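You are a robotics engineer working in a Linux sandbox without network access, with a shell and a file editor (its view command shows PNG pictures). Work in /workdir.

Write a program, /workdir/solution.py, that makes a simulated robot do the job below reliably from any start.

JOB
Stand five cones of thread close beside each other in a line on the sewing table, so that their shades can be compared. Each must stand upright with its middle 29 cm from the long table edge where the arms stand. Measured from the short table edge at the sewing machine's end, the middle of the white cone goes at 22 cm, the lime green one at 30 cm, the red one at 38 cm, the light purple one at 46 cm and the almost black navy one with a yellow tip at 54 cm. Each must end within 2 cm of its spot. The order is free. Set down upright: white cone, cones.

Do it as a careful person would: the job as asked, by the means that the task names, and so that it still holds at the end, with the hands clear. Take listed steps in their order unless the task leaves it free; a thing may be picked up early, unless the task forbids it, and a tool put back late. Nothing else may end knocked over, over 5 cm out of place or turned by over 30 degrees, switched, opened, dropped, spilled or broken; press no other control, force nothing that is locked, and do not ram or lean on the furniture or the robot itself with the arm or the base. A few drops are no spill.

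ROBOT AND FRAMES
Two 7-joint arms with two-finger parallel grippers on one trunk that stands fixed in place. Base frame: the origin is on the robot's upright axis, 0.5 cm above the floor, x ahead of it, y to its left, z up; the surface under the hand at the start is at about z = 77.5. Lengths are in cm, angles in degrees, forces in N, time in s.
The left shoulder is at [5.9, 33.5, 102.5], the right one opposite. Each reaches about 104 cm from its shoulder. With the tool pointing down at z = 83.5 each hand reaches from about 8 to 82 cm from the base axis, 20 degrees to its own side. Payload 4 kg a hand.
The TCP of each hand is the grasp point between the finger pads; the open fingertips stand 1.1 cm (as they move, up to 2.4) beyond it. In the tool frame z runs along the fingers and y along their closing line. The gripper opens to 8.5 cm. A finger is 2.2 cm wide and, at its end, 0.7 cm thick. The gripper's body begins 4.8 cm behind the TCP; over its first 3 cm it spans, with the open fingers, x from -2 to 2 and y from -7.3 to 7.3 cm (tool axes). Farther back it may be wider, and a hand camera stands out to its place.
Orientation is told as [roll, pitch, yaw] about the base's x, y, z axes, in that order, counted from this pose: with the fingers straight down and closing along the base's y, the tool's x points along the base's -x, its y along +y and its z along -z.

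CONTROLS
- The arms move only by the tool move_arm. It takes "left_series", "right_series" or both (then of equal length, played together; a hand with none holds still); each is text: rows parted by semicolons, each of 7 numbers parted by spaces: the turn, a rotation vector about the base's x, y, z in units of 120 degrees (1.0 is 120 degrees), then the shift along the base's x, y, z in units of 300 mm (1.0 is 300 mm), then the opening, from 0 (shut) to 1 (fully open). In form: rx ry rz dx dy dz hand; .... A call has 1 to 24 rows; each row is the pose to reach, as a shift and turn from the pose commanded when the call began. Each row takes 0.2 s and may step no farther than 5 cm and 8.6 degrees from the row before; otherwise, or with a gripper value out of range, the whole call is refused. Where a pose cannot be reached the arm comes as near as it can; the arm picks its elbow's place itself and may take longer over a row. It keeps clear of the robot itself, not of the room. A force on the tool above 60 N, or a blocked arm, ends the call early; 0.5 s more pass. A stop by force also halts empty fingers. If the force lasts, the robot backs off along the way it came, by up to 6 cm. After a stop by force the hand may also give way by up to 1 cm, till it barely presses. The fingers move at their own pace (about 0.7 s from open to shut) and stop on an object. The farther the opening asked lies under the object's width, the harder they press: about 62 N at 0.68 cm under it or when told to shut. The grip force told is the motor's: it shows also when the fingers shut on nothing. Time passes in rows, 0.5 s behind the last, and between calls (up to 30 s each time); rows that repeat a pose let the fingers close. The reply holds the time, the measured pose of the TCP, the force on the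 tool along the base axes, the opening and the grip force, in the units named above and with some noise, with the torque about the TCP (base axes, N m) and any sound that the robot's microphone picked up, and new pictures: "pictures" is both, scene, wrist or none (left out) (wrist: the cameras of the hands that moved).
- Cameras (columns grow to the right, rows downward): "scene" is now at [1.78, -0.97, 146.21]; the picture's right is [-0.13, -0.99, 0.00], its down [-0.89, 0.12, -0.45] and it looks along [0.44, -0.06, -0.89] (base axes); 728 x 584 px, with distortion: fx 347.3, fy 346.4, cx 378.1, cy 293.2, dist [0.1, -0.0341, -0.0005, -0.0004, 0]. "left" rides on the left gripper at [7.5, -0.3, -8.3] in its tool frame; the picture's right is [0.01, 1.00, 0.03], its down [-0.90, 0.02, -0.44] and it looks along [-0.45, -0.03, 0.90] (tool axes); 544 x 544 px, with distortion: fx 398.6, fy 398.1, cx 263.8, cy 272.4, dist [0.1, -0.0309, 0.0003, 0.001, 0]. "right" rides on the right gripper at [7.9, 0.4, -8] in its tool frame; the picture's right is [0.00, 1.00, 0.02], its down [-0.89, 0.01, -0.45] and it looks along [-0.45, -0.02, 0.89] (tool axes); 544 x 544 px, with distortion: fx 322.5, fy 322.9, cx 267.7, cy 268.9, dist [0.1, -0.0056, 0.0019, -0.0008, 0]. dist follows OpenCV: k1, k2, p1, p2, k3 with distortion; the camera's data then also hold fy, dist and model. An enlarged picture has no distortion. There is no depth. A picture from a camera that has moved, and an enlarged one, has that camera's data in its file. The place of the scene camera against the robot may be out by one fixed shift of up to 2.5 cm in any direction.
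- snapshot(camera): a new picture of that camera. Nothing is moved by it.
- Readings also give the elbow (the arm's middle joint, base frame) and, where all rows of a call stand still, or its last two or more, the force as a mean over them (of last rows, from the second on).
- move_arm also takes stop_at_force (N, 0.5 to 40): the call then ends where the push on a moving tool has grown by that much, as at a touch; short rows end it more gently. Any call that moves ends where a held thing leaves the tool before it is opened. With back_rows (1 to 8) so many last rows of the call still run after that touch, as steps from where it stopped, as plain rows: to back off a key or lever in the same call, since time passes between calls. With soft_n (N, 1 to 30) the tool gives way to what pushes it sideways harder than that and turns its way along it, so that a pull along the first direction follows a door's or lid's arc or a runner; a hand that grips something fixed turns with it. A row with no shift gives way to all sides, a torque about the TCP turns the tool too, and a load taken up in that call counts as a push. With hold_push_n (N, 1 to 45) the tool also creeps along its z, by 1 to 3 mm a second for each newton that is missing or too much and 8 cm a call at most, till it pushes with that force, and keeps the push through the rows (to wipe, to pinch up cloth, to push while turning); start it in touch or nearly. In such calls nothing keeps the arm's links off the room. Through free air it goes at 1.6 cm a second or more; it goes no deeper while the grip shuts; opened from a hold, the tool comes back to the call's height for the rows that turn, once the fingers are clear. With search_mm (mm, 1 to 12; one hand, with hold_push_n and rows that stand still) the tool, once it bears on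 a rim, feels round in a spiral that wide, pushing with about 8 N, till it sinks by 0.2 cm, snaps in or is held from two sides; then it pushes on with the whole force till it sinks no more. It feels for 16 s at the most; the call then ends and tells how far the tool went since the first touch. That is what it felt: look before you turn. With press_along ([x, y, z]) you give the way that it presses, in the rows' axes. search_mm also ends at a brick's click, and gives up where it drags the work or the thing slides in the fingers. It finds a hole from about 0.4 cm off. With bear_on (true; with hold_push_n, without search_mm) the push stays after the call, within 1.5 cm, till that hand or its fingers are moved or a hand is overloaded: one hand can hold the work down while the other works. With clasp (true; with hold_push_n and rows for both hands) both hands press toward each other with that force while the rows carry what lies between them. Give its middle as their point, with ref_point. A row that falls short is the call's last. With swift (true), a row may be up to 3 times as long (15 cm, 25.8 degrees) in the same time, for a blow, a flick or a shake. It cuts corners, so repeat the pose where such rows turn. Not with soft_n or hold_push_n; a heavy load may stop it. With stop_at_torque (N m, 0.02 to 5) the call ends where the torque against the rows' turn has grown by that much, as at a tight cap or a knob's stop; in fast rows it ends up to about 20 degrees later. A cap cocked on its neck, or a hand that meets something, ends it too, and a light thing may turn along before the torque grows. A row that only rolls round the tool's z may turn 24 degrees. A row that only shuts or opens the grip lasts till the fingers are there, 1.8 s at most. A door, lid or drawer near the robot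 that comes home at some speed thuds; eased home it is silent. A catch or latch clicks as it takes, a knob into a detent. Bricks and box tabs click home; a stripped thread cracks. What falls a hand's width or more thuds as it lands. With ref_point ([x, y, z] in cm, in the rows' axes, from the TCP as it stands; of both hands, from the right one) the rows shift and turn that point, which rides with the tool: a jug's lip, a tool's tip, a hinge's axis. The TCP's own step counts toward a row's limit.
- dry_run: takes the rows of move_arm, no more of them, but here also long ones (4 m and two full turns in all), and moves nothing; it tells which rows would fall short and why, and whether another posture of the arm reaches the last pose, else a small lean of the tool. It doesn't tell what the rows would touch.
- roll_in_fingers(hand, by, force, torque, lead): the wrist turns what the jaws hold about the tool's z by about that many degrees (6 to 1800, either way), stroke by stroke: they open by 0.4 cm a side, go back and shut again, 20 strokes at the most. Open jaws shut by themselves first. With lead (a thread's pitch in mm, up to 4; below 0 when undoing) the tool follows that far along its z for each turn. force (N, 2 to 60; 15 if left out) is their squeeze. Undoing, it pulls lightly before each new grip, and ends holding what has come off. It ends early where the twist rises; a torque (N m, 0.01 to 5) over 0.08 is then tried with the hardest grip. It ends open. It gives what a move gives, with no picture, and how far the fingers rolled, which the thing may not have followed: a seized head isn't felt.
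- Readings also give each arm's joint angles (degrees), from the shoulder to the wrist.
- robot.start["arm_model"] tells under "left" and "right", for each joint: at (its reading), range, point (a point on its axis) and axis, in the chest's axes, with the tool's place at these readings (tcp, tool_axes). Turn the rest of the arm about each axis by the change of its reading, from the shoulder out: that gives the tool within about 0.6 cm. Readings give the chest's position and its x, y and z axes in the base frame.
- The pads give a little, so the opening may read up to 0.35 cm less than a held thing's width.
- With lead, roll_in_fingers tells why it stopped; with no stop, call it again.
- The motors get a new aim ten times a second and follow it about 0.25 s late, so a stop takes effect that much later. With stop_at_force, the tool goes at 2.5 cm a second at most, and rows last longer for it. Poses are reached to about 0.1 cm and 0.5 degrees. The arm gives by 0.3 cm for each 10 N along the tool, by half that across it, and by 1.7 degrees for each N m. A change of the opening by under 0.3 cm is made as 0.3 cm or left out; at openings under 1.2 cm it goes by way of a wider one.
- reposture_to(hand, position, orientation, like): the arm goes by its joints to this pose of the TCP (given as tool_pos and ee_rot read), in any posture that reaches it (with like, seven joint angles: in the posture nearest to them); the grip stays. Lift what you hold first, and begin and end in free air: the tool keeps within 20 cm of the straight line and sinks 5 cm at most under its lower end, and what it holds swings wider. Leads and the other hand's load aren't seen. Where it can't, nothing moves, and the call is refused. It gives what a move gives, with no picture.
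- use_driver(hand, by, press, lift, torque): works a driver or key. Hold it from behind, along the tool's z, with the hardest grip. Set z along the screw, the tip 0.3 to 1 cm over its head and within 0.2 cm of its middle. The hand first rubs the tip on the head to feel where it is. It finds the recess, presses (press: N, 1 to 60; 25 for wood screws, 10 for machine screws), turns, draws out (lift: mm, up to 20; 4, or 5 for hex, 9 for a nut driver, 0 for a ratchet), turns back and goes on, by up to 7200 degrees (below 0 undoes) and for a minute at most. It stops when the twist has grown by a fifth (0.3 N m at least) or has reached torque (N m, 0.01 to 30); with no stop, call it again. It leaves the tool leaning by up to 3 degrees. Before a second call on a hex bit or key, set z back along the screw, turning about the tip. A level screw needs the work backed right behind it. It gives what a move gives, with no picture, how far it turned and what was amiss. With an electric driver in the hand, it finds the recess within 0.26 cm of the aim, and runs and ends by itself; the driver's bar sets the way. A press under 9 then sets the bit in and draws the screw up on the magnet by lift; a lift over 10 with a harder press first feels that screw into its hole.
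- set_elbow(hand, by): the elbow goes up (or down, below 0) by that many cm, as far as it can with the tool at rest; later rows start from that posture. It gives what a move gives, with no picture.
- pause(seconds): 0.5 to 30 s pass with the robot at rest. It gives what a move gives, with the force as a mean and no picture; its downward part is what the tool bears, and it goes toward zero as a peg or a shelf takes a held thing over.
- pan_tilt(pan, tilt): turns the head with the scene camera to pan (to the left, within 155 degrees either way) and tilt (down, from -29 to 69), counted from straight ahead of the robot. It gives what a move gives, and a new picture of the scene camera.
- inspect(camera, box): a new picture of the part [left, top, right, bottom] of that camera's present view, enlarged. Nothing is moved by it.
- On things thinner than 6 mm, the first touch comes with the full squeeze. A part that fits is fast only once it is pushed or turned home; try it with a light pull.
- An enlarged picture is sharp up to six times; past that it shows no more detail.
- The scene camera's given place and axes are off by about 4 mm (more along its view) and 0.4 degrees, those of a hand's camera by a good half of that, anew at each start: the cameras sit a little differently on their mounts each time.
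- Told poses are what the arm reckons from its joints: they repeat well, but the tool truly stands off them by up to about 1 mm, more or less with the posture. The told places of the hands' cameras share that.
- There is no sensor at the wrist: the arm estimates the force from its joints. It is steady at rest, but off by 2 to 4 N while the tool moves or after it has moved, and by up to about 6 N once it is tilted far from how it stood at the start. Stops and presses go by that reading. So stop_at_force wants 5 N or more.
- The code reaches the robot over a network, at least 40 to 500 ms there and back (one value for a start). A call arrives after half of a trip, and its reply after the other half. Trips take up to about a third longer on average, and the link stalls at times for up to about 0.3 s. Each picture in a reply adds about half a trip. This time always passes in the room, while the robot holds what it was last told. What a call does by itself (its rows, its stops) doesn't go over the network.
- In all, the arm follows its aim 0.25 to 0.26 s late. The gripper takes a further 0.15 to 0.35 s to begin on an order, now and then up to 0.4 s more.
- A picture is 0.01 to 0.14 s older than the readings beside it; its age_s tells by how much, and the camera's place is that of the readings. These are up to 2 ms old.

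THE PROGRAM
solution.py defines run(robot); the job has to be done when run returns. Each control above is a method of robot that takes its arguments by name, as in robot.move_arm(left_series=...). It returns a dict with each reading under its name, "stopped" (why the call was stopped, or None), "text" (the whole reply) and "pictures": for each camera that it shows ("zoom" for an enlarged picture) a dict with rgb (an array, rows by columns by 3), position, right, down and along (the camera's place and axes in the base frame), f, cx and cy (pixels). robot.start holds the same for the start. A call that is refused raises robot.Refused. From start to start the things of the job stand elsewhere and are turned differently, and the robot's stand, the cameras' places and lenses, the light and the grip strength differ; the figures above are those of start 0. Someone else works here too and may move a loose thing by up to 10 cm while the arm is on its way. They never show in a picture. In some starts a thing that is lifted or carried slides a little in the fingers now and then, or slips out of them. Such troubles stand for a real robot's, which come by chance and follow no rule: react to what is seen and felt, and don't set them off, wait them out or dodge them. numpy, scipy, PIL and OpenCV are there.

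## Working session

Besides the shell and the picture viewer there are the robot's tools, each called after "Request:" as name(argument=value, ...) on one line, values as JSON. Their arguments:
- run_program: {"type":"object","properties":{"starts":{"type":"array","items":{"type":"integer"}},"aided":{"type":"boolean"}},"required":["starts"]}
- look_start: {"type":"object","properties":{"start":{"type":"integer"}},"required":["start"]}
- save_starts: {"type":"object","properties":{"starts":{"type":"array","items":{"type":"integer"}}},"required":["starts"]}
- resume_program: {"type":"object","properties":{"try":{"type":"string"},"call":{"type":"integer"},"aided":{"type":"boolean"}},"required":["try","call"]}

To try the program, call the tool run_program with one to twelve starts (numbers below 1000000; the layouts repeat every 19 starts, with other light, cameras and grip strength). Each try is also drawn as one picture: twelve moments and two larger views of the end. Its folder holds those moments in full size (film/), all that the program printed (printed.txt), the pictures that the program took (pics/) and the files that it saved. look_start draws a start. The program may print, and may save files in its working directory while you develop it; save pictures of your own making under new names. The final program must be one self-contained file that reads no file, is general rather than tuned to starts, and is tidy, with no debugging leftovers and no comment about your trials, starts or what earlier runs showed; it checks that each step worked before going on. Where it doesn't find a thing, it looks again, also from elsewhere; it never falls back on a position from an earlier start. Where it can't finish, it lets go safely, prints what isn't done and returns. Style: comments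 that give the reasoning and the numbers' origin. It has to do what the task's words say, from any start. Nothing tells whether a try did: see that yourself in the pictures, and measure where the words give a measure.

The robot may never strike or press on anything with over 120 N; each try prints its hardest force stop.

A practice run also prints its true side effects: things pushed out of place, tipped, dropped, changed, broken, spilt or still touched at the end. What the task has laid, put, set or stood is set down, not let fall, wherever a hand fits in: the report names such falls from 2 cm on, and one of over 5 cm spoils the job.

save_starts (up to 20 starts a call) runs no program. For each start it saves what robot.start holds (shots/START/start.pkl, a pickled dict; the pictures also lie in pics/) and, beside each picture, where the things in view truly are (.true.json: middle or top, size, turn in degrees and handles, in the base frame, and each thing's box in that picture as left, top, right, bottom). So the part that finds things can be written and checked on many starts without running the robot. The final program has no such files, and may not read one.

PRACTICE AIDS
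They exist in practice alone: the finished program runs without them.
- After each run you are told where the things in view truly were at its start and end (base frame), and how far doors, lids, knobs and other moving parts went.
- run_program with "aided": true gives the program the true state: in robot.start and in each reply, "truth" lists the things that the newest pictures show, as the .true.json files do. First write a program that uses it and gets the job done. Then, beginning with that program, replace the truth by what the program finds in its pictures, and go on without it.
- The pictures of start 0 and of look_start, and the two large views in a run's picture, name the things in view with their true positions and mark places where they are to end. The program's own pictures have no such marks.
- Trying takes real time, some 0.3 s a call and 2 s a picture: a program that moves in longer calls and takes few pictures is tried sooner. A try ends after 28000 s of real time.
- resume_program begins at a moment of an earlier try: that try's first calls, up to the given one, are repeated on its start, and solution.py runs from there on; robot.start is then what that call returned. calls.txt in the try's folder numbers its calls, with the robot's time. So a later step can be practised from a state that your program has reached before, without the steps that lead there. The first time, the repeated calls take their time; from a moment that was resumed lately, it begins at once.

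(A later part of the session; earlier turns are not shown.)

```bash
        """The scene camera's told place may be 2.5 cm out: shifts it so that it sees the tips where the hands do."""
        cones, view = self.standing_in(hand_views), self.scene_view()
        matrix, vector = 0.02 * np.eye(3), np.zeros(3)      # the small prior settles the shift along the view
        for colour, seen in standing_cones(view, self.table.z).items():
            if colour in cones and apart(seen.middle, cones[colour].middle) < 4.5:
                ray = unit(seen.middle + UP * LENGTH / 2 - view.origin)
                across = np.eye(3) - np.outer(ray, ray)
                matrix += across
                vector += across @ (cones[colour].middle - seen.middle)
        self.scene_shift = np.linalg.solve(matrix, vector)

    def standing_in(self, views):
        """Standing cones by colour; where pictures agree on one, their mean, else the later picture's word."""
        seen = {}
        for view in views:
            for colour, cone in standing_cones(view, self.table.z).items():
                if self.table.carries(cone.middle):
                    seen[colour] = [c for c in seen.get(colour, []) if apart(c.middle, cone.middle) < 2] + [cone]
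        return {colour: cones[-1]._replace(middle=np.mean([c.middle for c in cones], 0)) for colour, cones in seen.items()}

    def cones_in(self, views, wanted):
        """All standing cones in the pictures, and those of the wanted colours that lie."""
        standing, lying = self.standing_in(views), {}
        missing = set(wanted) - set(standing)
        for view in views if missing else ():
            for colour, cone in lying_cones(view, self.table, standing.values()).items():
                if colour in missing and (colour not in lying or cone.match > lying[colour].match):
                    lying[colour] = cone
        return {**lying, **standing}

    def survey(self):
        """Finds all cones afresh, from other places too if some don't show from the look poses."""
        self.cones = self.cones_in([arm.view() for arm in self.arms.values()] + [self.scene_view()], SPOT_ALONG)
        for pose in SEARCH_POSES:
            for arm in self.arms.values():
                missing = set(SPOT_ALONG) - set(self.cones)
                if missing:
                    arm.reposture(mirrored(pose, arm.hand))
                    self.cones = {**self.cones_in([arm.view()], missing), **self.cones}
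                    arm.reposture(mirrored(LOOK_POSE, arm.hand))

    def look_closely(self, arm, colour):
        """Updates the cones under a hand and returns the one of that colour."""
        seen = self.cones_in([arm.view()], [colour])
        self.cones.update(seen)
        if colour not in seen:
            raise Mishap(f"the {colour} cone isn't where it was")
        return seen[colour]

    def in_fingers(self, arm, cone, slide):
        """A cone between the fingers, fitted near where it should be. If it may slide, it may also have pivoted."""
        x, closing, _ = tool_axes(arm.pose).T
        across = unit(np.cross(closing, cone.axis))
        view = arm.view()
        if slide:
            return fit(view, cone.middle, cone.axis, [0.3 * across, 0.15 * closing, 0.4 * cone.axis], [0.06 * closing])
        return fit(view, cone.middle, cone.axis, [0.3 * across, 0.3 * closing, 0.3 * cone.axis])

    # ---- planning

    def spot(self, colour):
        return self.table.point(SPOT_ALONG[colour], SPOT_INWARD)

    def on_spot(self, colour):
        cone = self.cones.get(colour)
        if cone is None or not stands(cone):
            return False
        unmoved = colour in self.settled and apart(cone.middle, self.settled[colour]) < 0.4
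        return unmoved or apart(cone.middle, self.spot(colour)) < ON_SPOT

    def obstacles(self, colour):
        spheres = [cone_spheres(cone) for other, cone in self.cones.items() if other != colour]
        return np.concatenate(spheres + [[[0, 0, -1000, 0]]])       # a far dummy, so that it is never empty

    def clearance(self, colour, path, gap, grip=None):
        """The least room along a path between the hand, with the cone if it is held as at grip, and the other
        cones. Negative also if the hand would come near the table or low over its far part."""
        spheres = hand_spheres(gap)
        bulky = np.flatnonzero(spheres[:, 3] > 2)
        if grip is not None:
            held = cone_spheres(self.cones[colour])
            spheres = np.r_[spheres, np.c_[(held[:, :3] - grip[:3]) @ tool_axes(grip), held[:, 3]]]
        poses = steps([path[0], *path], 1.0, 6)
        centres = poses[:, None, :3] + spheres[:, :3] @ np.swapaxes(tool_axes(poses), 1, 2)
        radii = spheres[:, 3]
        over_table = centres[..., 2] - radii - self.table.z
        too_far = (self.table.depth(centres) + radii > CLEAR_DEPTH) & (over_table < FREE_HEIGHT - 5)
        if over_table[:, bulky].min() < CLEARANCE or too_far.any():
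            return -1.0
        others = self.obstacles(colour)
        return (np.linalg.norm(centres[:, :, None] - others[:, :3], axis=-1) - radii[:, None] - others[:, 3]).min()

    def low_ways(self, colour, start, end):
        """Lists of waypoints that take a cone round the others, the roomy and short ones first."""
        grid = np.array([self.table.point(along, inward) for along in range(6, 84, 3) for inward in range(5, 35, 3)])
        before = end - 8 * self.table.inward     # from here a cone enters the line squarely
        others = self.obstacles(colour)
        ways = []
        for ending in ([end], [before, end]):
            corners = np.array([[start, via, *ending] for via in (start, *grid)])
            points = np.concatenate([corners[:, :-1] + t * np.diff(corners, axis=1) for t in np.linspace(0, 1, 20)], 1)
            room = apart(points[:, :, None], others[others[:, 2] > 0]) if len(others) > 1 else np.full((len(corners), 1, 1), 99)
            # Two cones touch at 4.4 cm between their axes; more than twice the clearance is no gain.
            tightness = np.maximum(2 * R_LOW + 2 * CLEARANCE - room.min(2), 0)
            cost = apart(corners[:, 1:], corners[:, :-1]).sum(1) + 10 * tightness.max(1) + 20 * tightness.mean(1) + 2 * len(ending)
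            cost[0] -= 2
            ways += [(cost[k], [c for c in corners[k, 1:-1] if apart(c, start) > 0.1]) for k in np.argsort(cost)[:3]]
        return [way for _, way in sorted(ways, key=lambda w: w[0])]

    def route(self, colour, grip, rest, place, lifts):
        """The poses from a grip to just over its resting pose, or None if there is no room."""
        cone = self.cones[colour]
        under = cone.middle * [1, 1, 0] + self.table.z * UP
        upright = resting_pose(grip, cone, under)
        # Cones that stand close at either end can't be given more room than they have.
        wanted = min(CLEARANCE, *(self.clearance(colour, [pose], 2 * R_LOW, grip) - 0.3 for pose in (grip, rest)))
        for lift in lifts:
            # A lying cone is raised until its foot can swing down, and righted there.
            raised = shifted(upright, lift * UP)
            start = [raised] if stands(cone) else [shifted(grip, (raised[2] - grip[2]) * UP), raised]
            for way in self.low_ways(colour, under, place) if lift < LENGTH else [[]]:
                middle = [resting_pose(grip, cone, via + lift * UP, (rest[5] - upright[5]) * (k + 1) / (len(way) + 1))
                          for k, via in enumerate(way)]
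                path = [*start, *middle, shifted(rest, lift * UP)]
                if lift > CARRY_LIFT:
                    path.append(shifted(rest, CARRY_LIFT * UP))
                if self.clearance(colour, [grip, *path], 2 * R_LOW, grip) > max(wanted, -0.5):
                    return path
        return None

    def plan(self, colour, places, lifts):
        """The easiest way to stand a cone on one of the places (earlier ones preferred), or None."""
        cone = self.cones[colour]

        def access_cost(arm, pose):
            """What it costs to get the open fingers to a pose or away from it; infinite where they can't."""
            path = [backed_off(pose), pose]
            room = self.clearance(colour, path, WORK_GAP) if all(arm.suits(p) for p in path) else -1
            return 30 * max(CLEARANCE - room, 0) + apart(pose, arm.shoulder) / 4 if room > 0.3 else np.inf

        options = []
        for arm in self.arms.values():
            takes = sorted(((cost + access_cost(arm, grip), grip) for cost, grip in grips(cone, arm.hand, self.table)),
                           key=lambda take: take[0])
            for cost, grip in (take for take in takes[:8] if np.isfinite(take[0])):
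                for rank, place in enumerate(places):
                    for spin_by in (0, -25, 25, -50, 50, -90, 90, -135, 135):
                        rest = resting_pose(grip, cone, place, spin_by)
                        if -10 < SIDE[arm.hand] * rest[5] < 310:
                            total = cost + 3 * rank + abs(spin_by) / 12 + access_cost(arm, rest)
                            options.append((total, Plan(arm.hand, grip, rest, place)))
        for total, plan in sorted(options, key=lambda option: option[0])[:80]:
            path = self.route(colour, plan.grip, plan.rest, plan.place, lifts) if np.isfinite(total) else None
            if path and self.arms[plan.hand].reaches([*self.approach(plan.grip), plan.grip, *path, plan.rest, backed_off(plan.rest)]):
                return plan
        return None

    def approach(self, grip):
        """The poses before a grip: the hand takes its lean and spin above all cones, then comes straight down."""
        near = backed_off(grip)
        return [shifted(near, UP * max(0, self.table.z + GRIP_HEIGHT + BACK_OFF - near[2])), near]

    def free_places(self, colour, near):
        """Bare places in front of the line with room all round, nearest to a point first."""
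        others = self.obstacles(colour)
        places = sorted((self.table.point(along, inward) for along in range(12, 70, 6) for inward in (10, 15, 20)),
                        key=lambda place: apart(place, near))
        return [place for place in places if apart(place, others[others[:, 2] > 0]).min(initial=99) > 8][:6]

    def spot_is_free(self, colour):
        others = self.obstacles(colour)
        return apart(self.spot(colour), others[others[:, 2] > 0]).min(initial=99) > 2 * R_LOW + CLEARANCE

    def next_move(self, todo):
        """The colour to move and its plan: low ways before high ones, making room only when nothing else goes."""
        todo = sorted(todo, key=lambda c: (stands(self.cones[c]), apart(self.cones[c].middle, self.spot(c))))
        for lifts in ([CARRY_LIFT], [HIGH_LIFT]):
            for colour in todo:
                if stands(self.cones[colour]):
                    places = [self.spot(colour)] if self.spot_is_free(colour) else []
                else:
                    places = self.free_places(colour, self.cones[colour].middle)
                plan = self.plan(colour, places, lifts)
                if plan:
                    return colour, plan
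        for colour in todo:
            # In the way is the cone on the spot or else one right beside the cone. Failing that, neither hand
            # reaches both the cone and its spot, and it is handed on by way of a place near the spot.
            crowded = self.cones[colour].middle if self.spot_is_free(colour) else self.spot(colour)
            near = {c: apart(crowded, cone_spheres(cone)).min() for c, cone in self.cones.items() if c != colour}
            for blocker in [c for c in sorted(near, key=near.get) if near[c] < 10] + [colour]:
                places = [p for p in self.free_places(blocker, self.spot(blocker)) if apart(p, self.cones[blocker].middle) > 5]
                plan = self.plan(blocker, places, [CARRY_LIFT, HIGH_LIFT])
                if plan:
                    return blocker, plan
        return None, None

    # ---- acting

    def inspect_lying(self, colour):
        """Which end is the tip is only sure from close above."""
        middle = self.cones[colour].middle
        arm = min(self.arms.values(), key=lambda a: abs(apart(a.shoulder, middle) - 40))
        # The camera rides 7.5 cm to the inner side of the hand; this puts the cone nearly under it.
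        arm.go(np.r_[middle[0], middle[1] + 3 * SIDE[arm.hand], self.table.z + 20, -12 * SIDE[arm.hand], 0, 90 * SIDE[arm.hand]])
        self.look_closely(arm, colour)
        self.withdraw(arm)

    def take(self, colour, plan):
        """Grips a cone after a look from just above and another with the fingers round it."""
        arm, expected = self.arms[plan.hand], self.cones[colour]
        above, near = self.approach(plan.grip)
        arm.opening = WORK_GAP / FULL_GAP
        arm.go(above)
        cone = self.look_closely(arm, colour) if stands(expected) else expected
        if apart(cone.middle, expected.middle) > 1.5 or not stands(cone) == stands(expected):
            raise Mishap(f"the {colour} cone has moved")
        if stands(cone) and apart(cone.middle, self.spot(colour)) < 0.7 * ON_SPOT and apart(plan.place, self.spot(colour)) < 0.1:
            self.settled[colour] = expected.middle
            return None
        grip = shifted(plan.grip, cone.middle - expected.middle)
        if self.clearance(colour, [backed_off(grip), grip], WORK_GAP) < 0:
            raise Mishap(f"another cone is now too near the {colour} one")
        arm.go(backed_off(grip))
        arm.go(grip, stop_at_force=8)
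        seen = self.in_fingers(arm, cone, slide=False)
        if seen.match < GOOD_MATCH or apart(seen.middle, cone.middle) > 1.0:
            raise Mishap(f"the {colour} cone isn't between the fingers")
        arm.set_gap(0)
        if not arm.holds:
            raise Mishap(f"the fingers didn't close on the {colour} cone")
        # The pads have drawn the cone to their middle.
        closing = tool_axes(arm.pose)[:, 1]
        return cone._replace(middle=cone.middle - closing * ((cone.middle - arm.pose[:3]) @ closing))

    def carry(self, colour, plan, cone):
        """Carries a gripped cone to just over its place and returns the pose in which it will stand there."""
        arm = self.arms[plan.hand]
        grip = arm.pose
        # Someone may have moved another cone since the overview.
        self.cones.update(self.standing_in([a.view() for a in self.arms.values() if a is not arm] + [self.scene_view()]))
        self.cones[colour] = cone
        rest = resting_pose(grip, cone, plan.place, plan.rest[5] - resting_pose(grip, cone, plan.place)[5])
        path = self.route(colour, grip, rest, plan.place, [CARRY_LIFT, HIGH_LIFT])
        if not path or self.clearance(colour, [rest, backed_off(rest)], WORK_GAP) < 0 or not arm.reaches([*path, rest]):
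            raise Mishap(f"the way for the {colour} cone is no longer free")
        for pose in path:
            arm.go(pose, step=1.6)      # 8 cm a second: too slow to topple a cone that slips out
            if not arm.holds:
                raise Mishap(f"the {colour} cone slipped out")
        expected = carried(cone, grip, arm.pose)
        seen = self.in_fingers(arm, expected, slide=True)
        print("HELD", colour, np.round(seen.middle - expected.middle, 2), np.round(np.degrees(turn_between(seen.axis, expected.axis).magnitude()), 1), round(seen.match, 2))
        # Smaller differences are the camera's own error.
        pivoted = seen.axis @ expected.axis < np.cos(np.radians(5))
        if seen.match > GOOD_MATCH and (pivoted or np.linalg.norm(seen.middle - expected.middle) > 0.9):
            rest = resting_pose(arm.pose, seen if pivoted else seen._replace(axis=expected.axis), plan.place)
            arm.go(shifted(rest, CARRY_LIFT * UP), step=1.6)
        return rest

    def lower(self, arm, z):
        """Lowers the held cone until the table bears it, which should be with the TCP at about z."""
        # The force reading drifts by up to 4 N, so a stop well above z is tested once more, and harder.
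        for force in (6, 10):
            arm.drive(shifted(arm.pose, UP * (z - 1.2 - arm.pose[2])), 3.5, stop_at_force=force)
            if arm.pose[2] < z + 0.4 or not arm.holds:
                return

    def withdraw(self, arm):
        """Lets go, backs out along the fingers, rises over everything and returns to the look pose."""
        look = mirrored(LOOK_POSE, arm.hand)
        if arm.opening == 0:
            arm.set_gap(WORK_GAP)
        if arm.pose[2] < self.table.z + LENGTH + 4:
            arm.drive(backed_off(arm.pose), 2.5)
        for height, inward in ((GRIP_HEIGHT + BACK_OFF, 0), (FREE_HEIGHT, 0.3)):
            if arm.pose[2] < self.table.z + height - 1:
                toward_look = inward * (look - arm.pose)[:3] * [1, 1, 0]
                arm.drive(shifted(arm.pose, toward_look + UP * (self.table.z + height - arm.pose[2])), 3.5)
        if arm.opening < 1:
            arm.set_gap(FULL_GAP)
        arm.reposture(look)

    def move(self, colour, plan):
        arm = self.arms[plan.hand]
        cone = self.take(colour, plan)
        if cone is None:
            return
        grip = arm.pose
        try:
            self.lower(arm, self.carry(colour, plan, cone)[2])
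        except Mishap:
            if arm.holds:
                # It is set down where it is rather than let fall.
                spheres = cone_spheres(carried(cone, grip, arm.pose))
                self.lower(arm, arm.pose[2] - (spheres[:, 2] - spheres[:, 3]).min() + self.table.z)
            raise

    def work(self):
        """Rounds of looking and moving one cone, until a look shows all five on their spots."""
        self.measure_table()
        for rounds_left in range(MAX_ROUNDS, -1, -1):
            self.survey()
            todo = [colour for colour in self.cones if not self.on_spot(colour)]
            if not todo or not rounds_left:
                return
            try:
                for colour in [c for c in todo if not stands(self.cones[c])]:
                    self.inspect_lying(colour)
                colour, plan = self.next_move(todo)
                if plan is None:
                    return
                self.move(colour, plan)
            except (Mishap, self.robot.Refused) as trouble:
                print(f"Looking again: {trouble}")
            for arm in self.arms.values():
                self.withdraw(arm)

    def report(self):
        for colour in SPOT_ALONG:
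            cone = self.cones.get(colour)
            if cone is None:
                print(f"Not done: the {colour} cone wasn't found.")
            elif not stands(cone):
                print(f"Not done: the {colour} cone lies on the table.")
            else:
                off = apart(cone.middle, self.spot(colour))
                print(f"{'Done' if self.on_spot(colour) else 'Not done'}: the {colour} cone stands {off:.1f} cm from its spot.")


def run(robot):
    job = Job(robot)
    try:
        job.work()
    except (Mishap, robot.Refused) as trouble:
        print(f"Stopped: {trouble}")
    job.report()
EOF
cat > dev/t5.py <<'EOF'
import sys,glob,time,pickle; sys.path.insert(0,'dev')
from sol import *; import sol; from data import *; from geo import load
N=dict(zip(NAMES,SPOT_ALONG)); F={c:[] for c in SPOT_ALONG}; errs=[]; ms=[]; n=0
def table_of(d):
    T=d['table']; a=np.radians(T['yaw']-90); ex=np.array([np.cos(a),np.sin(a),0]); al=np.cross(ex,UP)
    return Table(np.array(T['top'])-30.5*ex-38*al,ex)
for d in dataset(sorted(glob.glob('runs/00[45]_*'))):
    if d['tag'] not in('survey','hover','lying','start') or d['cam']=='scene': continue
    n+=1; ly={k:t for k,t in d['cones'].items() if t['tilt']>80}
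    if n%3 and not ly: continue
    v=View(load(d['file'])); tb=table_of(d); tol=3.6 if d['cam']=='zoom' else 1.2
    S=standing_cones(v,d['z0']); S={c:x for c,x in S.items() if tb.carries(x.middle)}
    L=lying_cones(v,tb,S.values()) if ly else {}
    for nm,t in d['every'].items():
        c=N[nm]; ctr=np.array(t['centre']); got=S.get(c) or (L.get(c) if t['tilt']>80 else None)
        px=v.project(ctr+UP*(5.7 if t['tilt']<5 else 0)); vis=(px>25).all() and px[0]<v.size[0]-25 and (px[1]<320 or d['cam']=='zoom')
        if got is None:
            if vis: print('miss',d['file'][5:],nm,t['tilt'],px.round())
        elif apart(got.middle,ctr)>tol or stands(got)!=(t['tilt']<5): print('WRONG',d['file'][5:],nm,t['tilt'],(got.middle-ctr).round(1),round(got.match,2),vis)
        else: F[c].append(np.r_[shade_features(v,got),stands(got)]); ms.append((stands(got),c=='white',got.match))
ms=np.array(ms)
for st in(1,0):
    for w in(1,0): print('stands',st,'white',w,np.percentile(ms[(ms[:,0]==st)&(ms[:,1]==w),2],[0,5,50,100]).round(2))
for c,f in F.items():
    f=np.array(f); print(c,len(f),f.mean(0)[:4].round(2),f.std(0)[:4].round(2),f.min(0)[:4].round(2),f.max(0)[:4].round(2),np.linalg.norm((f[:,:4]-SHADES[c][0])/SHADES[c][1],axis=1).max().round(1))
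EOF
time python3 dev/t5.py
```

```text
WRONG 004_start3/pics/076_right.png white 92 [ 25.3 -20.7   0. ] 0.39 False
WRONG 004_start3/pics/090_right.png white 92 [ 25.6 -21.2   0. ] 0.36 False
WRONG 005_start10/pics/078_right.png white 92 [ 28.1 -16.2   0. ] 0.38 False
WRONG 005_start10/pics/094_right.png white 92 [ 27.8 -15.9   0. ] 0.4 False
WRONG 005_start10/pics/094_left.png navy 92 [-0.3  2.7  0. ] 0.35 True
miss 005_start10/pics/095_zoom.png navy 92 [397. 275.]
WRONG 005_start11/pics/039_left.png green 92 [-0.6  1.2  0. ] 0.39 True
WRONG 005_start11/pics/051_left.png green 92 [-1.8  0.7  0. ] 0.42 True
WRONG 005_start11/pics/062_left.png green 92 [-1.8  0.7  0. ] 0.4 True
miss 005_start11/pics/065_left.png green 92 [119.  94.]
WRONG 005_start11/pics/074_left.png green 92 [-1.4  0.8  0. ] 0.41 True
miss 005_start11/pics/075_left.png red 92 [201. 126.]
WRONG 005_start13/pics/003_zoom.png purple 0 [ 2.6 -2.7  0. ] 0.51 True
WRONG 005_start15/pics/003_zoom.png purple 0 [ 3.  -2.6  0. ] 0.59 True
WRONG 005_start15/pics/083_right.png white 92 [24.1 -2.9  0. ] 0.39 False
WRONG 005_start15/pics/098_right.png white 92 [24.  -3.1  0. ] 0.39 False
WRONG 005_start16/pics/082_right.png white 92 [ 22.2 -69.2   0.1] 0.35 False
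WRONG 005_start18/pics/076_right.png white 92 [ 26.  -70.4   0. ] 0.36 False
WRONG 005_start5/pics/081_right.png navy 92 [-1.  -0.9  0.1] 0.38 True
WRONG 005_start5/pics/081_left.png navy 92 [-0.6  1.8  0.1] 0.4 False
stands 1 white 1 [0.35 0.36 0.46 0.62]
stands 1 white 0 [0.36 0.44 0.58 0.83]
stands 0 white 1 [0.37 0.4  0.54 0.72]
stands 0 white 0 [0.39 0.45 0.57 0.79]
white 94 [-0.11  0.   -0.01 -0.  ] [0.23 0.03 0.04 0.03] [-0.5  -0.04 -0.11 -0.07] [0.32 0.06 0.07 0.05] 2.0
lime green 101 [-0.85 -0.22 -0.7  -0.02] [0.29 0.03 0.11 0.14] [-1.37 -0.29 -1.06 -0.77] [-0.2  -0.16 -0.49  0.09] 3.7
red 109 [-1.84  1.66  0.31 -0.  ] [0.31 0.24 0.37 0.03] [-2.44  1.06 -0.59 -0.1 ] [-0.96  2.24  0.88  0.04] 2.3
light purple 83 [-0.9   0.07  0.29  0.01] [0.18 0.04 0.05 0.02] [-1.15 -0.    0.18 -0.06] [-0.35  0.19  0.38  0.07] 1.9
navy 77 [-1.96 -0.14  0.3  -0.77] [0.41 0.06 0.06 0.23] [-2.53 -0.32  0.1  -1.37] [-1.14 -0.03  0.48 -0.42] 2.4
real	1m6.488s
user	1m5.696s
sys	0m0.930s
```

```bash
cd /workdir; ls; ls dev runs; wc -l dev/sol.py; sed -n 1,420p dev/sol.py
```

```text
dev
pics
runs
shots
solution.py
start0
dev:
a.png
collect.py
data.py
draw.py
geo.py
kin.py
lib0.py
m0.png
m1.png
m2.png
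m3.png
m4.png
mont.py
sol.py
t1.pkl
t1.py
t2.py
t3.pkl
t3.py
t4.py
t5.py
v.py

runs:
002_start0
003_start0
004_start1
004_start3
004_start6
005_start10
005_start11
005_start13
005_start15
005_start16
005_start18
005_start2
005_start5
1025 dev/sol.py
"""Stand five cones of thread in a line on the sewing table.

The hand cameras measure the table's height and its two edges, which fixes the five spots. Then, round by
round, the robot looks at all cones, takes one that is not on its spot, carries it low round the others and
sets it down by touch. A cone that lies is stood up on a free place first. Whatever goes wrong in a round, the
hand lets go and withdraws, and the next round starts from a fresh look; the last look is the final check.

Lengths are in cm and angles in degrees, in the base frame, unless a comment says otherwise.
"""
from collections import namedtuple

import cv2
import numpy as np
from scipy.spatial.transform import Rotation

UP = np.array([0.0, 0.0, 1.0])

# The job: distances from the short edge at the sewing machine's end and from the long edge at the robot.
SPOT_ALONG = {"white": 22, "lime green": 30, "red": 38, "light purple": 46, "navy": 54}
SPOT_INWARD = 29
ON_SPOT = 1.1       # of the 2 cm allowed, the rest is kept for the cameras' error on the table's edges
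MAX_ROUNDS = 24     # five do when nothing goes wrong

# The cones' shape, measured on an enlarged side view. Heights count from the foot.
LENGTH = 11.4
WIND_LOW, WIND_HIGH = 0.9, 9.7      # the straight part of the winding
R_LOW, R_HIGH = 2.18, 1.75          # its radius at both ends
TAPER = (R_LOW - R_HIGH) / (WIND_HIGH - WIND_LOW)
ROUNDING = 0.45                     # of the winding's shoulders
R_TIP, R_HOLE = 1.07, 0.65          # the bare tube at the tip, outside and inside
R_FOOT, R_BORE = 1.78, 1.4          # the same at the foot
LYING_HEIGHT = 1.95                 # of the middle of a cone that lies on its winding

# Measured colours, as mean and spread of logarithms relative to the table's colour:
# the winding's brightness, its red over green, its blue over green, and the tip's blue over green.
SHADES = {
    "white": ((-0.1, 0.0, -0.02, -0.05), (0.3, 0.06, 0.07, 0.2)),
    "lime green": ((-0.8, -0.22, -0.68, -0.05), (0.45, 0.12, 0.22, 0.2)),
    "red": ((-1.8, 1.6, 0.35, -0.05), (0.5, 0.4, 0.45, 0.25)),
    "light purple": ((-0.8, 0.06, 0.28, -0.05), (0.35, 0.08, 0.09, 0.2)),
    "navy": ((-2.0, -0.14, 0.28, -1.2), (0.55, 0.14, 0.2, 0.35)),
}
# A true cone's outline matches by 0.5 to 0.8, chance edges by about 0.2.
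GOOD_MATCH = 0.35

SIDE = {"left": 1, "right": -1}
FULL_GAP = 8.5
WORK_GAP = 6.6      # 1.3 cm of room on each side of the winding, yet narrow enough between neighbours
HELD_GAP = (3.2, 4.5)   # what the winding measures between the pads, anywhere along it
GRIP_HEIGHT = 8.0   # of the TCP on a standing cone: the pads hold the winding, the tip stays 1.4 cm off the palm
BACK_OFF = 9.5      # along the tool from a grip: the fingertips are then 5 cm over a standing cone
CARRY_LIFT = 2.5    # over the cloth cuttings and a little sliding, yet no far fall should a cone slip
HIGH_LIFT = LENGTH + 2.5    # over the other cones, only where no low way is free
FREE_HEIGHT = 28    # over the table: reposturing may sink 5 cm, and the bottle behind the line is 21 cm tall
CLEAR_DEPTH = 49    # from the long edge; beyond it stand the bottle and the machine, so nothing low goes there
CLEARANCE = 1.5     # wanted between what moves and other cones: twice the cameras' worst error

# A pose is (x, y, z, lean about x, lean about y, spin): the tool is spun about the vertical, then leaned.
# These are the left hand's; the right one's are mirrored. With a spin of 90 the last joint is far from its
# ends and the fingers close across the line. The lean makes the camera look straight down.
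LOOK_POSE = (43, 31, 118, -28, 0, 90)       # sees this hand's half of the table and is out of the other's way
EDGE_POSE = (36, 41, 107, -24, 0, 90)       # closer to the long edge and the corner, for accuracy
SEARCH_POSES = ((52, 16, 116, -28, 0, 90), (34, 16, 116, -28, 0, 90), (50, 48, 116, -28, 0, 90), (45, 66, 112, -15, 0, 90))
POSTURE = (-31, 11, -15, 77, -25, 100, 104)     # either arm's joints at the look pose, elbow up, by the arm model

Cone = namedtuple("Cone", "middle axis match")
Plan = namedtuple("Plan", "hand grip rest place")


class Mishap(Exception):
    """A step didn't go as planned."""


def unit(v):
    return v / (np.linalg.norm(v, axis=-1, keepdims=True) + 1e-9)


def apart(a, b):
    """Distance as seen from above."""
    return np.linalg.norm(a[..., :2] - b[..., :2], axis=-1)


def stands(cone):
    return cone.axis[2] > 0.9


def radius_at(height):
    return R_LOW - TAPER * (height - WIND_LOW)


# ---------------------------------------------------------------------------------------------- pictures

class View:
    """A picture together with the geometry of the camera that took it."""

    def __init__(self, picture, shift=0.0):
        self.origin = np.asarray(picture["position"], float) + shift
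        self.axes = np.array([picture[k] for k in ("right", "down", "along")], float)
        self.focal = np.array([picture["f"], picture.get("fy", picture["f"])])
        self.centre = np.array([picture["cx"], picture["cy"]])
        self.dist = np.asarray(picture.get("dist", np.zeros(5)), float)
        self.rgb = cv2.GaussianBlur(picture["rgb"].astype(np.float32), (0, 0), 0.6)
        self.size = np.array(self.rgb.shape[1::-1])
        # Logarithms make contrasts independent of the light; the offset tames the grain in the dark.
        self.log = np.log(self.rgb + 20)
        # The table is the largest pale area in every picture.
        pixels = self.rgb[::4, ::4].reshape(-1, 3)
        paleness = pixels.min(1)
        self.table_colour = np.median(pixels[paleness >= 0.6 * np.percentile(paleness, 90)], 0)
        self._edges = {}

    def project(self, points):
        """Pixels of base-frame points; points far outside the lens's field land off the picture."""
        local = (points - self.origin) @ self.axes.T
        depth = np.maximum(local[..., 2], 1e-3)
        x, y = local[..., 0] / depth, local[..., 1] / depth
        k1, k2, p1, p2, k3 = self.dist
        r2 = np.minimum(x * x + y * y, 3.0)
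        gain = 1 + r2 * (k1 + r2 * (k2 + r2 * k3))
        bent = np.stack([x * gain + 2 * p1 * x * y + p2 * (r2 + 2 * x * x),
                         y * gain + 2 * p2 * x * y + p1 * (r2 + 2 * y * y)], -1)
        return np.clip(bent * self.focal + self.centre, -1e4, 1e4)

    def rays(self, pixels):
        lens = np.array([[self.focal[0], 0, self.centre[0]], [0, self.focal[1], self.centre[1]], [0, 0, 1]])
        flat = cv2.undistortPoints(np.asarray(pixels, float).reshape(-1, 1, 2), lens, self.dist)[:, 0]
        return unit(np.c_[flat, np.ones(len(flat))] @ self.axes)

    def on_level(self, rays, z):
        """Where rays from the camera meet the level z."""
        return self.origin + rays * (z - self.origin[2]) / np.minimum(rays[..., 2:], -1e-3)

    def shows(self, pixels):
        return ((pixels >= 1) & (pixels <= self.size - 2)).all(-1)

    def pixels_per_cm(self, point):
        return self.focal[0] / max((point - self.origin) @ self.axes[2], 1.0)

    def plan_view(self, image, z, step):
        """An image laid out on the level z, as far as the arms reach: points, values and where they are seen."""
        corners = self.on_level(self.rays(self.size * np.array([[0, 0], [0, 1], [1, 0], [1, 1]])), z)[:, :2]
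        low = np.clip(corners.min(0), (5, -90), (75, 60))
        high = np.clip(corners.max(0), low + 5, (80, 65))
        x, y = np.meshgrid(np.arange(low[0], high[0], step), np.arange(low[1], high[1], step), indexing="ij")
        points = np.dstack([x, y, np.full_like(x, z)])
        pixels = self.project(points)
        return points, sample(image, pixels), self.shows(pixels)

    def edges(self, blur):
        """Edge directions as doubled-angle vectors: near 1 long on the crest of any sharp edge, however faint,
        and near 0 in grain and soft shadows. So the white cone on the pale table counts like a dark one."""
        if blur not in self._edges:
            (gx, gy), (wide_x, wide_y) = (
                [cv2.Sobel(smooth, cv2.CV_32F, *d, scale=blur / 8) for d in ((1, 0), (0, 1))]
                for smooth in (cv2.GaussianBlur(self.log, (0, 0), s) for s in (blur, 3 * blur)))
            xx, yy, xy = (gx * gx).sum(2), (gy * gy).sum(2), (gx * gy).sum(2)
            # A shadow's slope survives more blurring; a step's doesn't.
            sharp = np.maximum(np.sqrt(xx + yy) - np.sqrt((wide_x ** 2 + wide_y ** 2).sum(2)), 0)
            size = 2 * int(1.5 * blur) + 1
            crest = cv2.dilate(sharp, np.ones((size, size), np.uint8))
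            grain = 6 * np.median(sharp) + 0.004    # most pixels lie on no edge, so the median tells the grain
            strength = sharp / np.hypot(crest, grain)
            self._edges[blur] = np.dstack([xx - yy, 2 * xy]) * (strength / (xx + yy + 1e-12))[..., None]
        return self._edges[blur]


def sample(image, pixels):
    """Values of an image at a 2-D array of pixels."""
    return cv2.remap(image, pixels.astype(np.float32), None, cv2.INTER_LINEAR, borderMode=cv2.BORDER_REPLICATE)


# ---------------------------------------------------------------------------------------------- finding cones

def facing_frame(eye, middle, axis):
    """For cones (N x 3 each): the foot, the directions toward the eye and sideways, the eye's height along
    the axis, and the angle (rad) round the axis at which the winding turns away from the eye."""
    foot = middle - axis * LENGTH / 2
    height = ((eye - foot) * axis).sum(-1, keepdims=True)
    off = eye - foot - height * axis
    toward = unit(off + 1e-4 * np.cross(axis, [0.6, 0.8, 0.0]))     # defined also for an eye on the axis
    cosine = radius_at(height) / (np.linalg.norm(off, axis=-1, keepdims=True) + 1e-6)
    return foot, toward, np.cross(axis, toward), height, np.arccos(np.clip(cosine, -1, 1))


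def outline(eye, middle, axis):
    """Points (N x P x 3), tangents and lengths of the edges that cones show to an eye."""
    foot, toward, side, height, limb = facing_frame(eye, middle, axis)
    rise = (unit(eye - middle) * axis).sum(-1, keepdims=True)
    foot, toward, side, axis = (v[:, None] for v in (foot, toward, side, axis))
    whole = np.ones_like(limb)
    parts = []

    def around(angle):
        return np.cos(angle)[..., None] * toward + np.sin(angle)[..., None] * side

    def add(points, tangents, length):
        parts.append((points, np.broadcast_to(tangents, points.shape),
                      np.broadcast_to(length / points.shape[1], points.shape[:2])))

    def flanks(heights, radii, length):
        for out in (around(limb), around(-limb)):
            add(foot + heights[:, None] * axis + radii[:, None] * out, axis - TAPER * out,
                length * np.minimum(3 * np.sin(limb), 1))

    def shoulder(h, near):
        half = np.where(near, limb, np.pi - limb)
        out = around(np.where(near, 0, np.pi) + half * np.linspace(-0.9, 0.9, 10))
        core = foot + h * axis + (radius_at(h) - ROUNDING) * out
        sight = unit(eye - core)
        normal = unit(np.cross(np.cross(axis, out), sight))
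        normal *= np.sign((normal * out).sum(-1, keepdims=True))
        add(core + ROUNDING * normal, np.cross(normal, sight), 2 * half * radius_at(h))

    def circle(h, r, near_half, far_half):
        for start, shown in ((0, near_half), (np.pi, far_half)):
            out = around(start + whole * np.linspace(-0.4, 0.4, 5) * np.pi)
            add(foot + h * axis + r * out, np.cross(axis, out), shown * np.pi * r)

    heights = np.linspace(WIND_LOW + 0.3, WIND_HIGH - 0.3, 12)
    flanks(heights, radius_at(heights), WIND_HIGH - WIND_LOW)
    flanks(np.array([LENGTH - 0.8, LENGTH - 0.3]), np.full(2, R_TIP), 1.0)
    shoulder(WIND_LOW, height > WIND_LOW)
    shoulder(WIND_HIGH, height < WIND_HIGH)
    # The tube's ends show their mouths only to an eye some 20 degrees past them; from above, the foot is hidden.
    tip_mouth, foot_mouth = rise > 0.35, rise < -0.35
    circle(LENGTH - 0.1, R_TIP, whole, tip_mouth)
    circle(LENGTH - 0.1, R_HOLE, tip_mouth, tip_mouth)
    circle(0.0, R_FOOT, rise < 0.5, foot_mouth)
    circle(0.0, R_BORE, foot_mouth, foot_mouth)
    return [np.concatenate(p, 1) for p in zip(*parts)]


def match(view, middle, axis, blur):
    """How well the picture's edges follow the outlines of supposed cones: 1 all along, 0 by chance."""
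    points, tangents, length = outline(view.origin, middle, axis)
    pixels = view.project(points)
    run = unit(view.project(points + 0.05 * tangents) - pixels)
    # A line counts by its foreshortened length, so one that is seen end-on counts for little.
    weight = length * np.linalg.norm(np.cross(tangents, unit(points - view.origin)), axis=-1)
    field = sample(view.edges(blur), pixels)
    agree = field[..., 0] * (run[..., 1] ** 2 - run[..., 0] ** 2) - field[..., 1] * 2 * run[..., 0] * run[..., 1]
    seen = weight * view.shows(pixels)
    # The tip of a cone in the hand may be off the picture; more than that counts against a pose.
    return (agree * seen).sum(1) / np.maximum(seen.sum(1), 0.8 * weight.sum(1) + 1e-9)


def fit(view, middle, axis, shifts, turns=()):
    """The best matching cone near a guess. shifts (cm) and turns (rotation vectors, rad) span the freedom and
    its likely size. A shrinking random search that keeps several poses, lest it lock on a neighbouring edge."""
    moves = np.array([np.r_[s, 0, 0, 0] for s in shifts] + [np.r_[0, 0, 0, t] for t in turns])
    # The model is true to under a millimetre, so the edges are blurred by that much; at first by twice that.
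    blur = float(np.clip(round(0.07 * view.pixels_per_cm(middle)), 1, 3))
    middles, axes, kept = middle[None], axis[None], 6
    rng = np.random.default_rng(0)
    for k in range(8):
        parent = np.arange(15 * len(moves) ** 2 + kept) % len(middles)
        step = 0.65 ** k * rng.normal(size=(len(parent), len(moves))) @ moves
        step[:kept] = 0
        middles, axes = middles[parent] + step[:, :3], unit(axes[parent] + np.cross(step[:, 3:], axes[parent]))
        scores = match(view, middles, axes, blur * (2 if k < 2 else 1))
        best = np.argsort(-scores)[:kept]
        middles, axes = middles[best], axes[best]
    return Cone(middles[0], axes[0], float(scores.max()))


def shade_features(view, cone):
    """The figures of SHADES for a cone in a picture."""
    foot, toward, side, _, _ = facing_frame(view.origin, cone.middle[None], cone.axis[None])
    rise = unit(view.origin - cone.middle) @ cone.axis

    def colour(heights, radii, half_angle):
        angle = np.linspace(-half_angle, half_angle, 7)[:, None]
        out = np.cos(angle) * toward + np.sin(angle) * side
        points = foot + np.reshape(heights, (-1, 1, 1)) * cone.axis + np.reshape(radii, (-1, 1, 1)) * out
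        ratios = (sample(view.rgb, view.project(points)) + 6) / (view.table_colour + 6)
        return np.median(np.log(ratios), (0, 1))

    heights = np.linspace(2.5, 8.5, 7)
    # From straight above only the winding's upper shoulder shows.
    body = colour(heights, radius_at(heights), 0.8) if rise < 0.975 else colour(WIND_HIGH + 0.3, [1.4, 1.6], 1.8)
    tip = colour(LENGTH, (R_TIP + R_HOLE) / 2, 2.7) if rise > 0.6 else colour(LENGTH - 0.5, R_TIP, 0.6)
    return np.array([body.mean(), body[0] - body[1], body[2] - body[1], tip[2] - tip[1]])


def name_cones(view, cones):
    """Of fitted cones, the best for each colour. One that is over five spreads from every shade is no cone."""
    named = {}
    for cone in cones:
        features = shade_features(view, cone)
        off = {colour: np.linalg.norm((features - mean) / spread) for colour, (mean, spread) in SHADES.items()}
        colour = min(off, key=off.get)
        merit = cone.match - 0.03 * off[colour]
        if cone.match > GOOD_MATCH and off[colour] < 5 and merit > named.get(colour, (0,))[0]:
            named[colour] = merit, cone
    return {colour: cone for colour, (_, cone) in named.items()}


def standing_cones(view, table_z):
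    """Standing cones by colour. Each shows a dark hole in a bright ring at the level of the tips."""
    step = 0.12
    # Red and green carry both the white and the yellow tubes.
    points, plan, seen = view.plan_view(view.log[..., :2].mean(2), table_z + LENGTH, step)
    fine, hole = (cv2.GaussianBlur(plan, (0, 0), blur / step) for blur in (0.08, 0.25))
    angles = np.arange(12) * np.pi / 6
    offsets = np.round((R_TIP + R_HOLE) / 2 / step * np.c_[np.cos(angles), np.sin(angles)]).astype(int)
    contrast = np.min([np.roll(fine, offset, (0, 1)) for offset in offsets], 0) - hole
    # Tips give a contrast of 0.6 to 1.9.
    peaks = (contrast > 0.4) & (contrast == cv2.dilate(contrast, np.ones((15, 15), np.uint8))) & seen
    tips = points[peaks][np.argsort(-contrast[peaks])[:10]]
    return name_cones(view, [fit(view, tip - UP * LENGTH / 2, UP, 0.12 * np.eye(3)[:2]) for tip in tips])


def lying_axis(heading):
    """A cone lies on its winding, so its axis dips toward the tip by the taper."""
    return unit(unit(heading * [1, 1, 0]) - TAPER * UP)


def fit_lying(view, middle, axis):
    return fit(view, middle, axis, [0.6 * axis * [1, 1, 0], 0.25 * np.cross(UP, axis)], [0.04 * UP])


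def lying_cones(view, table, known):
    """Lying cones by colour, away from the known cones. Each straight line is tried as a cone's flank."""
    # The darkest of the three channels sets even the lime green off from the table.
    grey = np.clip(view.rgb.min(2) * 200 / view.table_colour.min(), 0, 255).astype(np.uint8)
    lines = cv2.createLineSegmentDetector(scale=0.6, quant=1.0).detect(grey)[0]
    if lines is None:
        return {}
    rays = view.rays(lines).reshape(-1, 2, 3)
    ends = view.on_level(rays, table.z + LYING_HEIGHT)
    length = apart(ends[:, 0], ends[:, 1])
    keep = (length > 2.5) & (length < LENGTH + 2) & table.carries(ends.mean(1))
    if not keep.any():
        return {}
    centre, run = ends[keep].mean(1), unit(ends[keep, 1] - ends[keep, 0])
    # The plane through the line and the camera touches the cone, whose axis is one radius off that plane.
    normal = unit(np.cross(rays[keep, 0], rays[keep, 1])) * [1, 1, 0]
    across = LYING_HEIGHT * normal / np.maximum((normal ** 2).sum(1, keepdims=True), 0.3)
    guesses = [(centre + side * across + slide * run, lying_axis(way * run - side * TAPER * unit(across)))
               for side in (-1, 1) for way in (-1, 1) for slide in np.arange(-3, 3.1, 0.75)]
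    scores = np.concatenate([match(view, middles, axes, 2.0) for middles, axes in guesses])
    middles, axes = (np.concatenate(part) for part in zip(*guesses))
    for cone in known:
        # Seen from the side, a standing cone looks much like one that lies along its image on the table.
        for point in cone_spheres(cone)[:, :3]:
            scores[apart(middles, view.on_level(point - view.origin, table.z + LYING_HEIGHT)) < 2.2] = 0
    cones = []
    while len(cones) < 12 and scores.max() > 0.6 * GOOD_MATCH:
        middle, axis = middles[scores.argmax()], axes[scores.argmax()]
        cones.append(fit_lying(view, middle, axis))
        scores[(apart(middles, middle) < 2) & (axes @ axis > 0.8)] = 0
    return name_cones(view, [cone for cone in cones if table.carries(cone.middle)])


def tip_height(sightings):
    """The level at which the sight lines to each cone's tip meet. sightings: (view, cones by colour)."""
    levels = []
    for colour in SPOT_ALONG:
        lines = [(view.origin, unit(cones[colour].middle + UP * LENGTH / 2 - view.origin))
                 for view, cones in sightings if colour in cones]
        across = [np.eye(3) - np.outer(ray, ray) for _, ray in lines]
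        # An eigenvalue of 0.015 stands for 10 degrees between two lines; less gives no depth.
        if len(lines) > 1 and np.linalg.eigvalsh(sum(across))[0] > 0.015:
            point = np.linalg.solve(sum(across), sum(m @ origin for m, (origin, _) in zip(across, lines)))
            # Lines that miss each other mean the cone was moved in between.
            if max(np.linalg.norm(m @ (point - origin)) for m, (origin, _) in zip(across, lines)) < 0.8:
                levels.append(point[2])
    return np.median(levels) if len(levels) >= 2 else None


# ---------------------------------------------------------------------------------------------- the table

class Table:
    """The table's frame: from its near corner at the sewing machine's end, along the long edge and inward."""

    def __init__(self, corner, inward):
        self.corner, self.z = corner, corner[2]
        self.inward, self.along = inward, np.cross(inward, UP)
        self.heading = np.degrees(np.arctan2(inward[1], inward[0]))

    def point(self, along, inward):
        return self.corner + along * self.along + inward * self.inward

    def depth(self, points):
        return (points - self.corner) @ self.inward

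    def carries(self, points):
        """Whether points lie over the part of the table that the hands may work on."""
        return ((points - self.corner) @ self.along > 0) & (self.depth(points) > 0) & (self.depth(points) < CLEAR_DEPTH)


def edge_points(view, z, axis, sign):
    """Points where, going along a base axis in the sense of sign, something darker gives way to the table."""
    step, reach = 0.15, 5
    points, plan, seen = view.plan_view(view.log - np.log(view.table_colour + 20), z, step)
    level = cv2.GaussianBlur(plan[..., 2], (0, 0), 1.0)     # blue: floor and bench are brownish

    def ahead(image, count):
        return np.roll(image, -sign * count, axis)

    slope = ahead(level, 1) - ahead(level, -1)
    table_like = (np.ptp(plan, axis=2) < 0.2) & (level > -0.6)
    found = (ahead(level, reach) - ahead(level, -reach) > 0.3) & ahead(seen, reach) & ahead(seen, -reach)
    for count in (1, 2, 3):
        found &= (slope >= ahead(slope, count)) & (slope >= ahead(slope, -count)) & ahead(table_like, count * reach)
    return points[found]


def find_table(views, z):
    """The table from pictures of its two edges, or None if they don't show them meeting in a corner."""
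    sets = []
    for axis, sign in ((0, 1), (1, -1)):
        points = [edge_points(view, z, axis, sign) for view in views]
        # A camera's error grows with its distance.
        weights = [np.linalg.norm(p - view.origin, axis=1) ** -2 for p, view in zip(points, views)]
        sets.append((np.concatenate(points), np.concatenate(weights)))
    (long_points, long_weights), (short_points, short_weights) = sets
    if min(len(long_points), len(short_points)) < 100:
        return None
    band = 0.7      # the cameras disagree by up to that much
```

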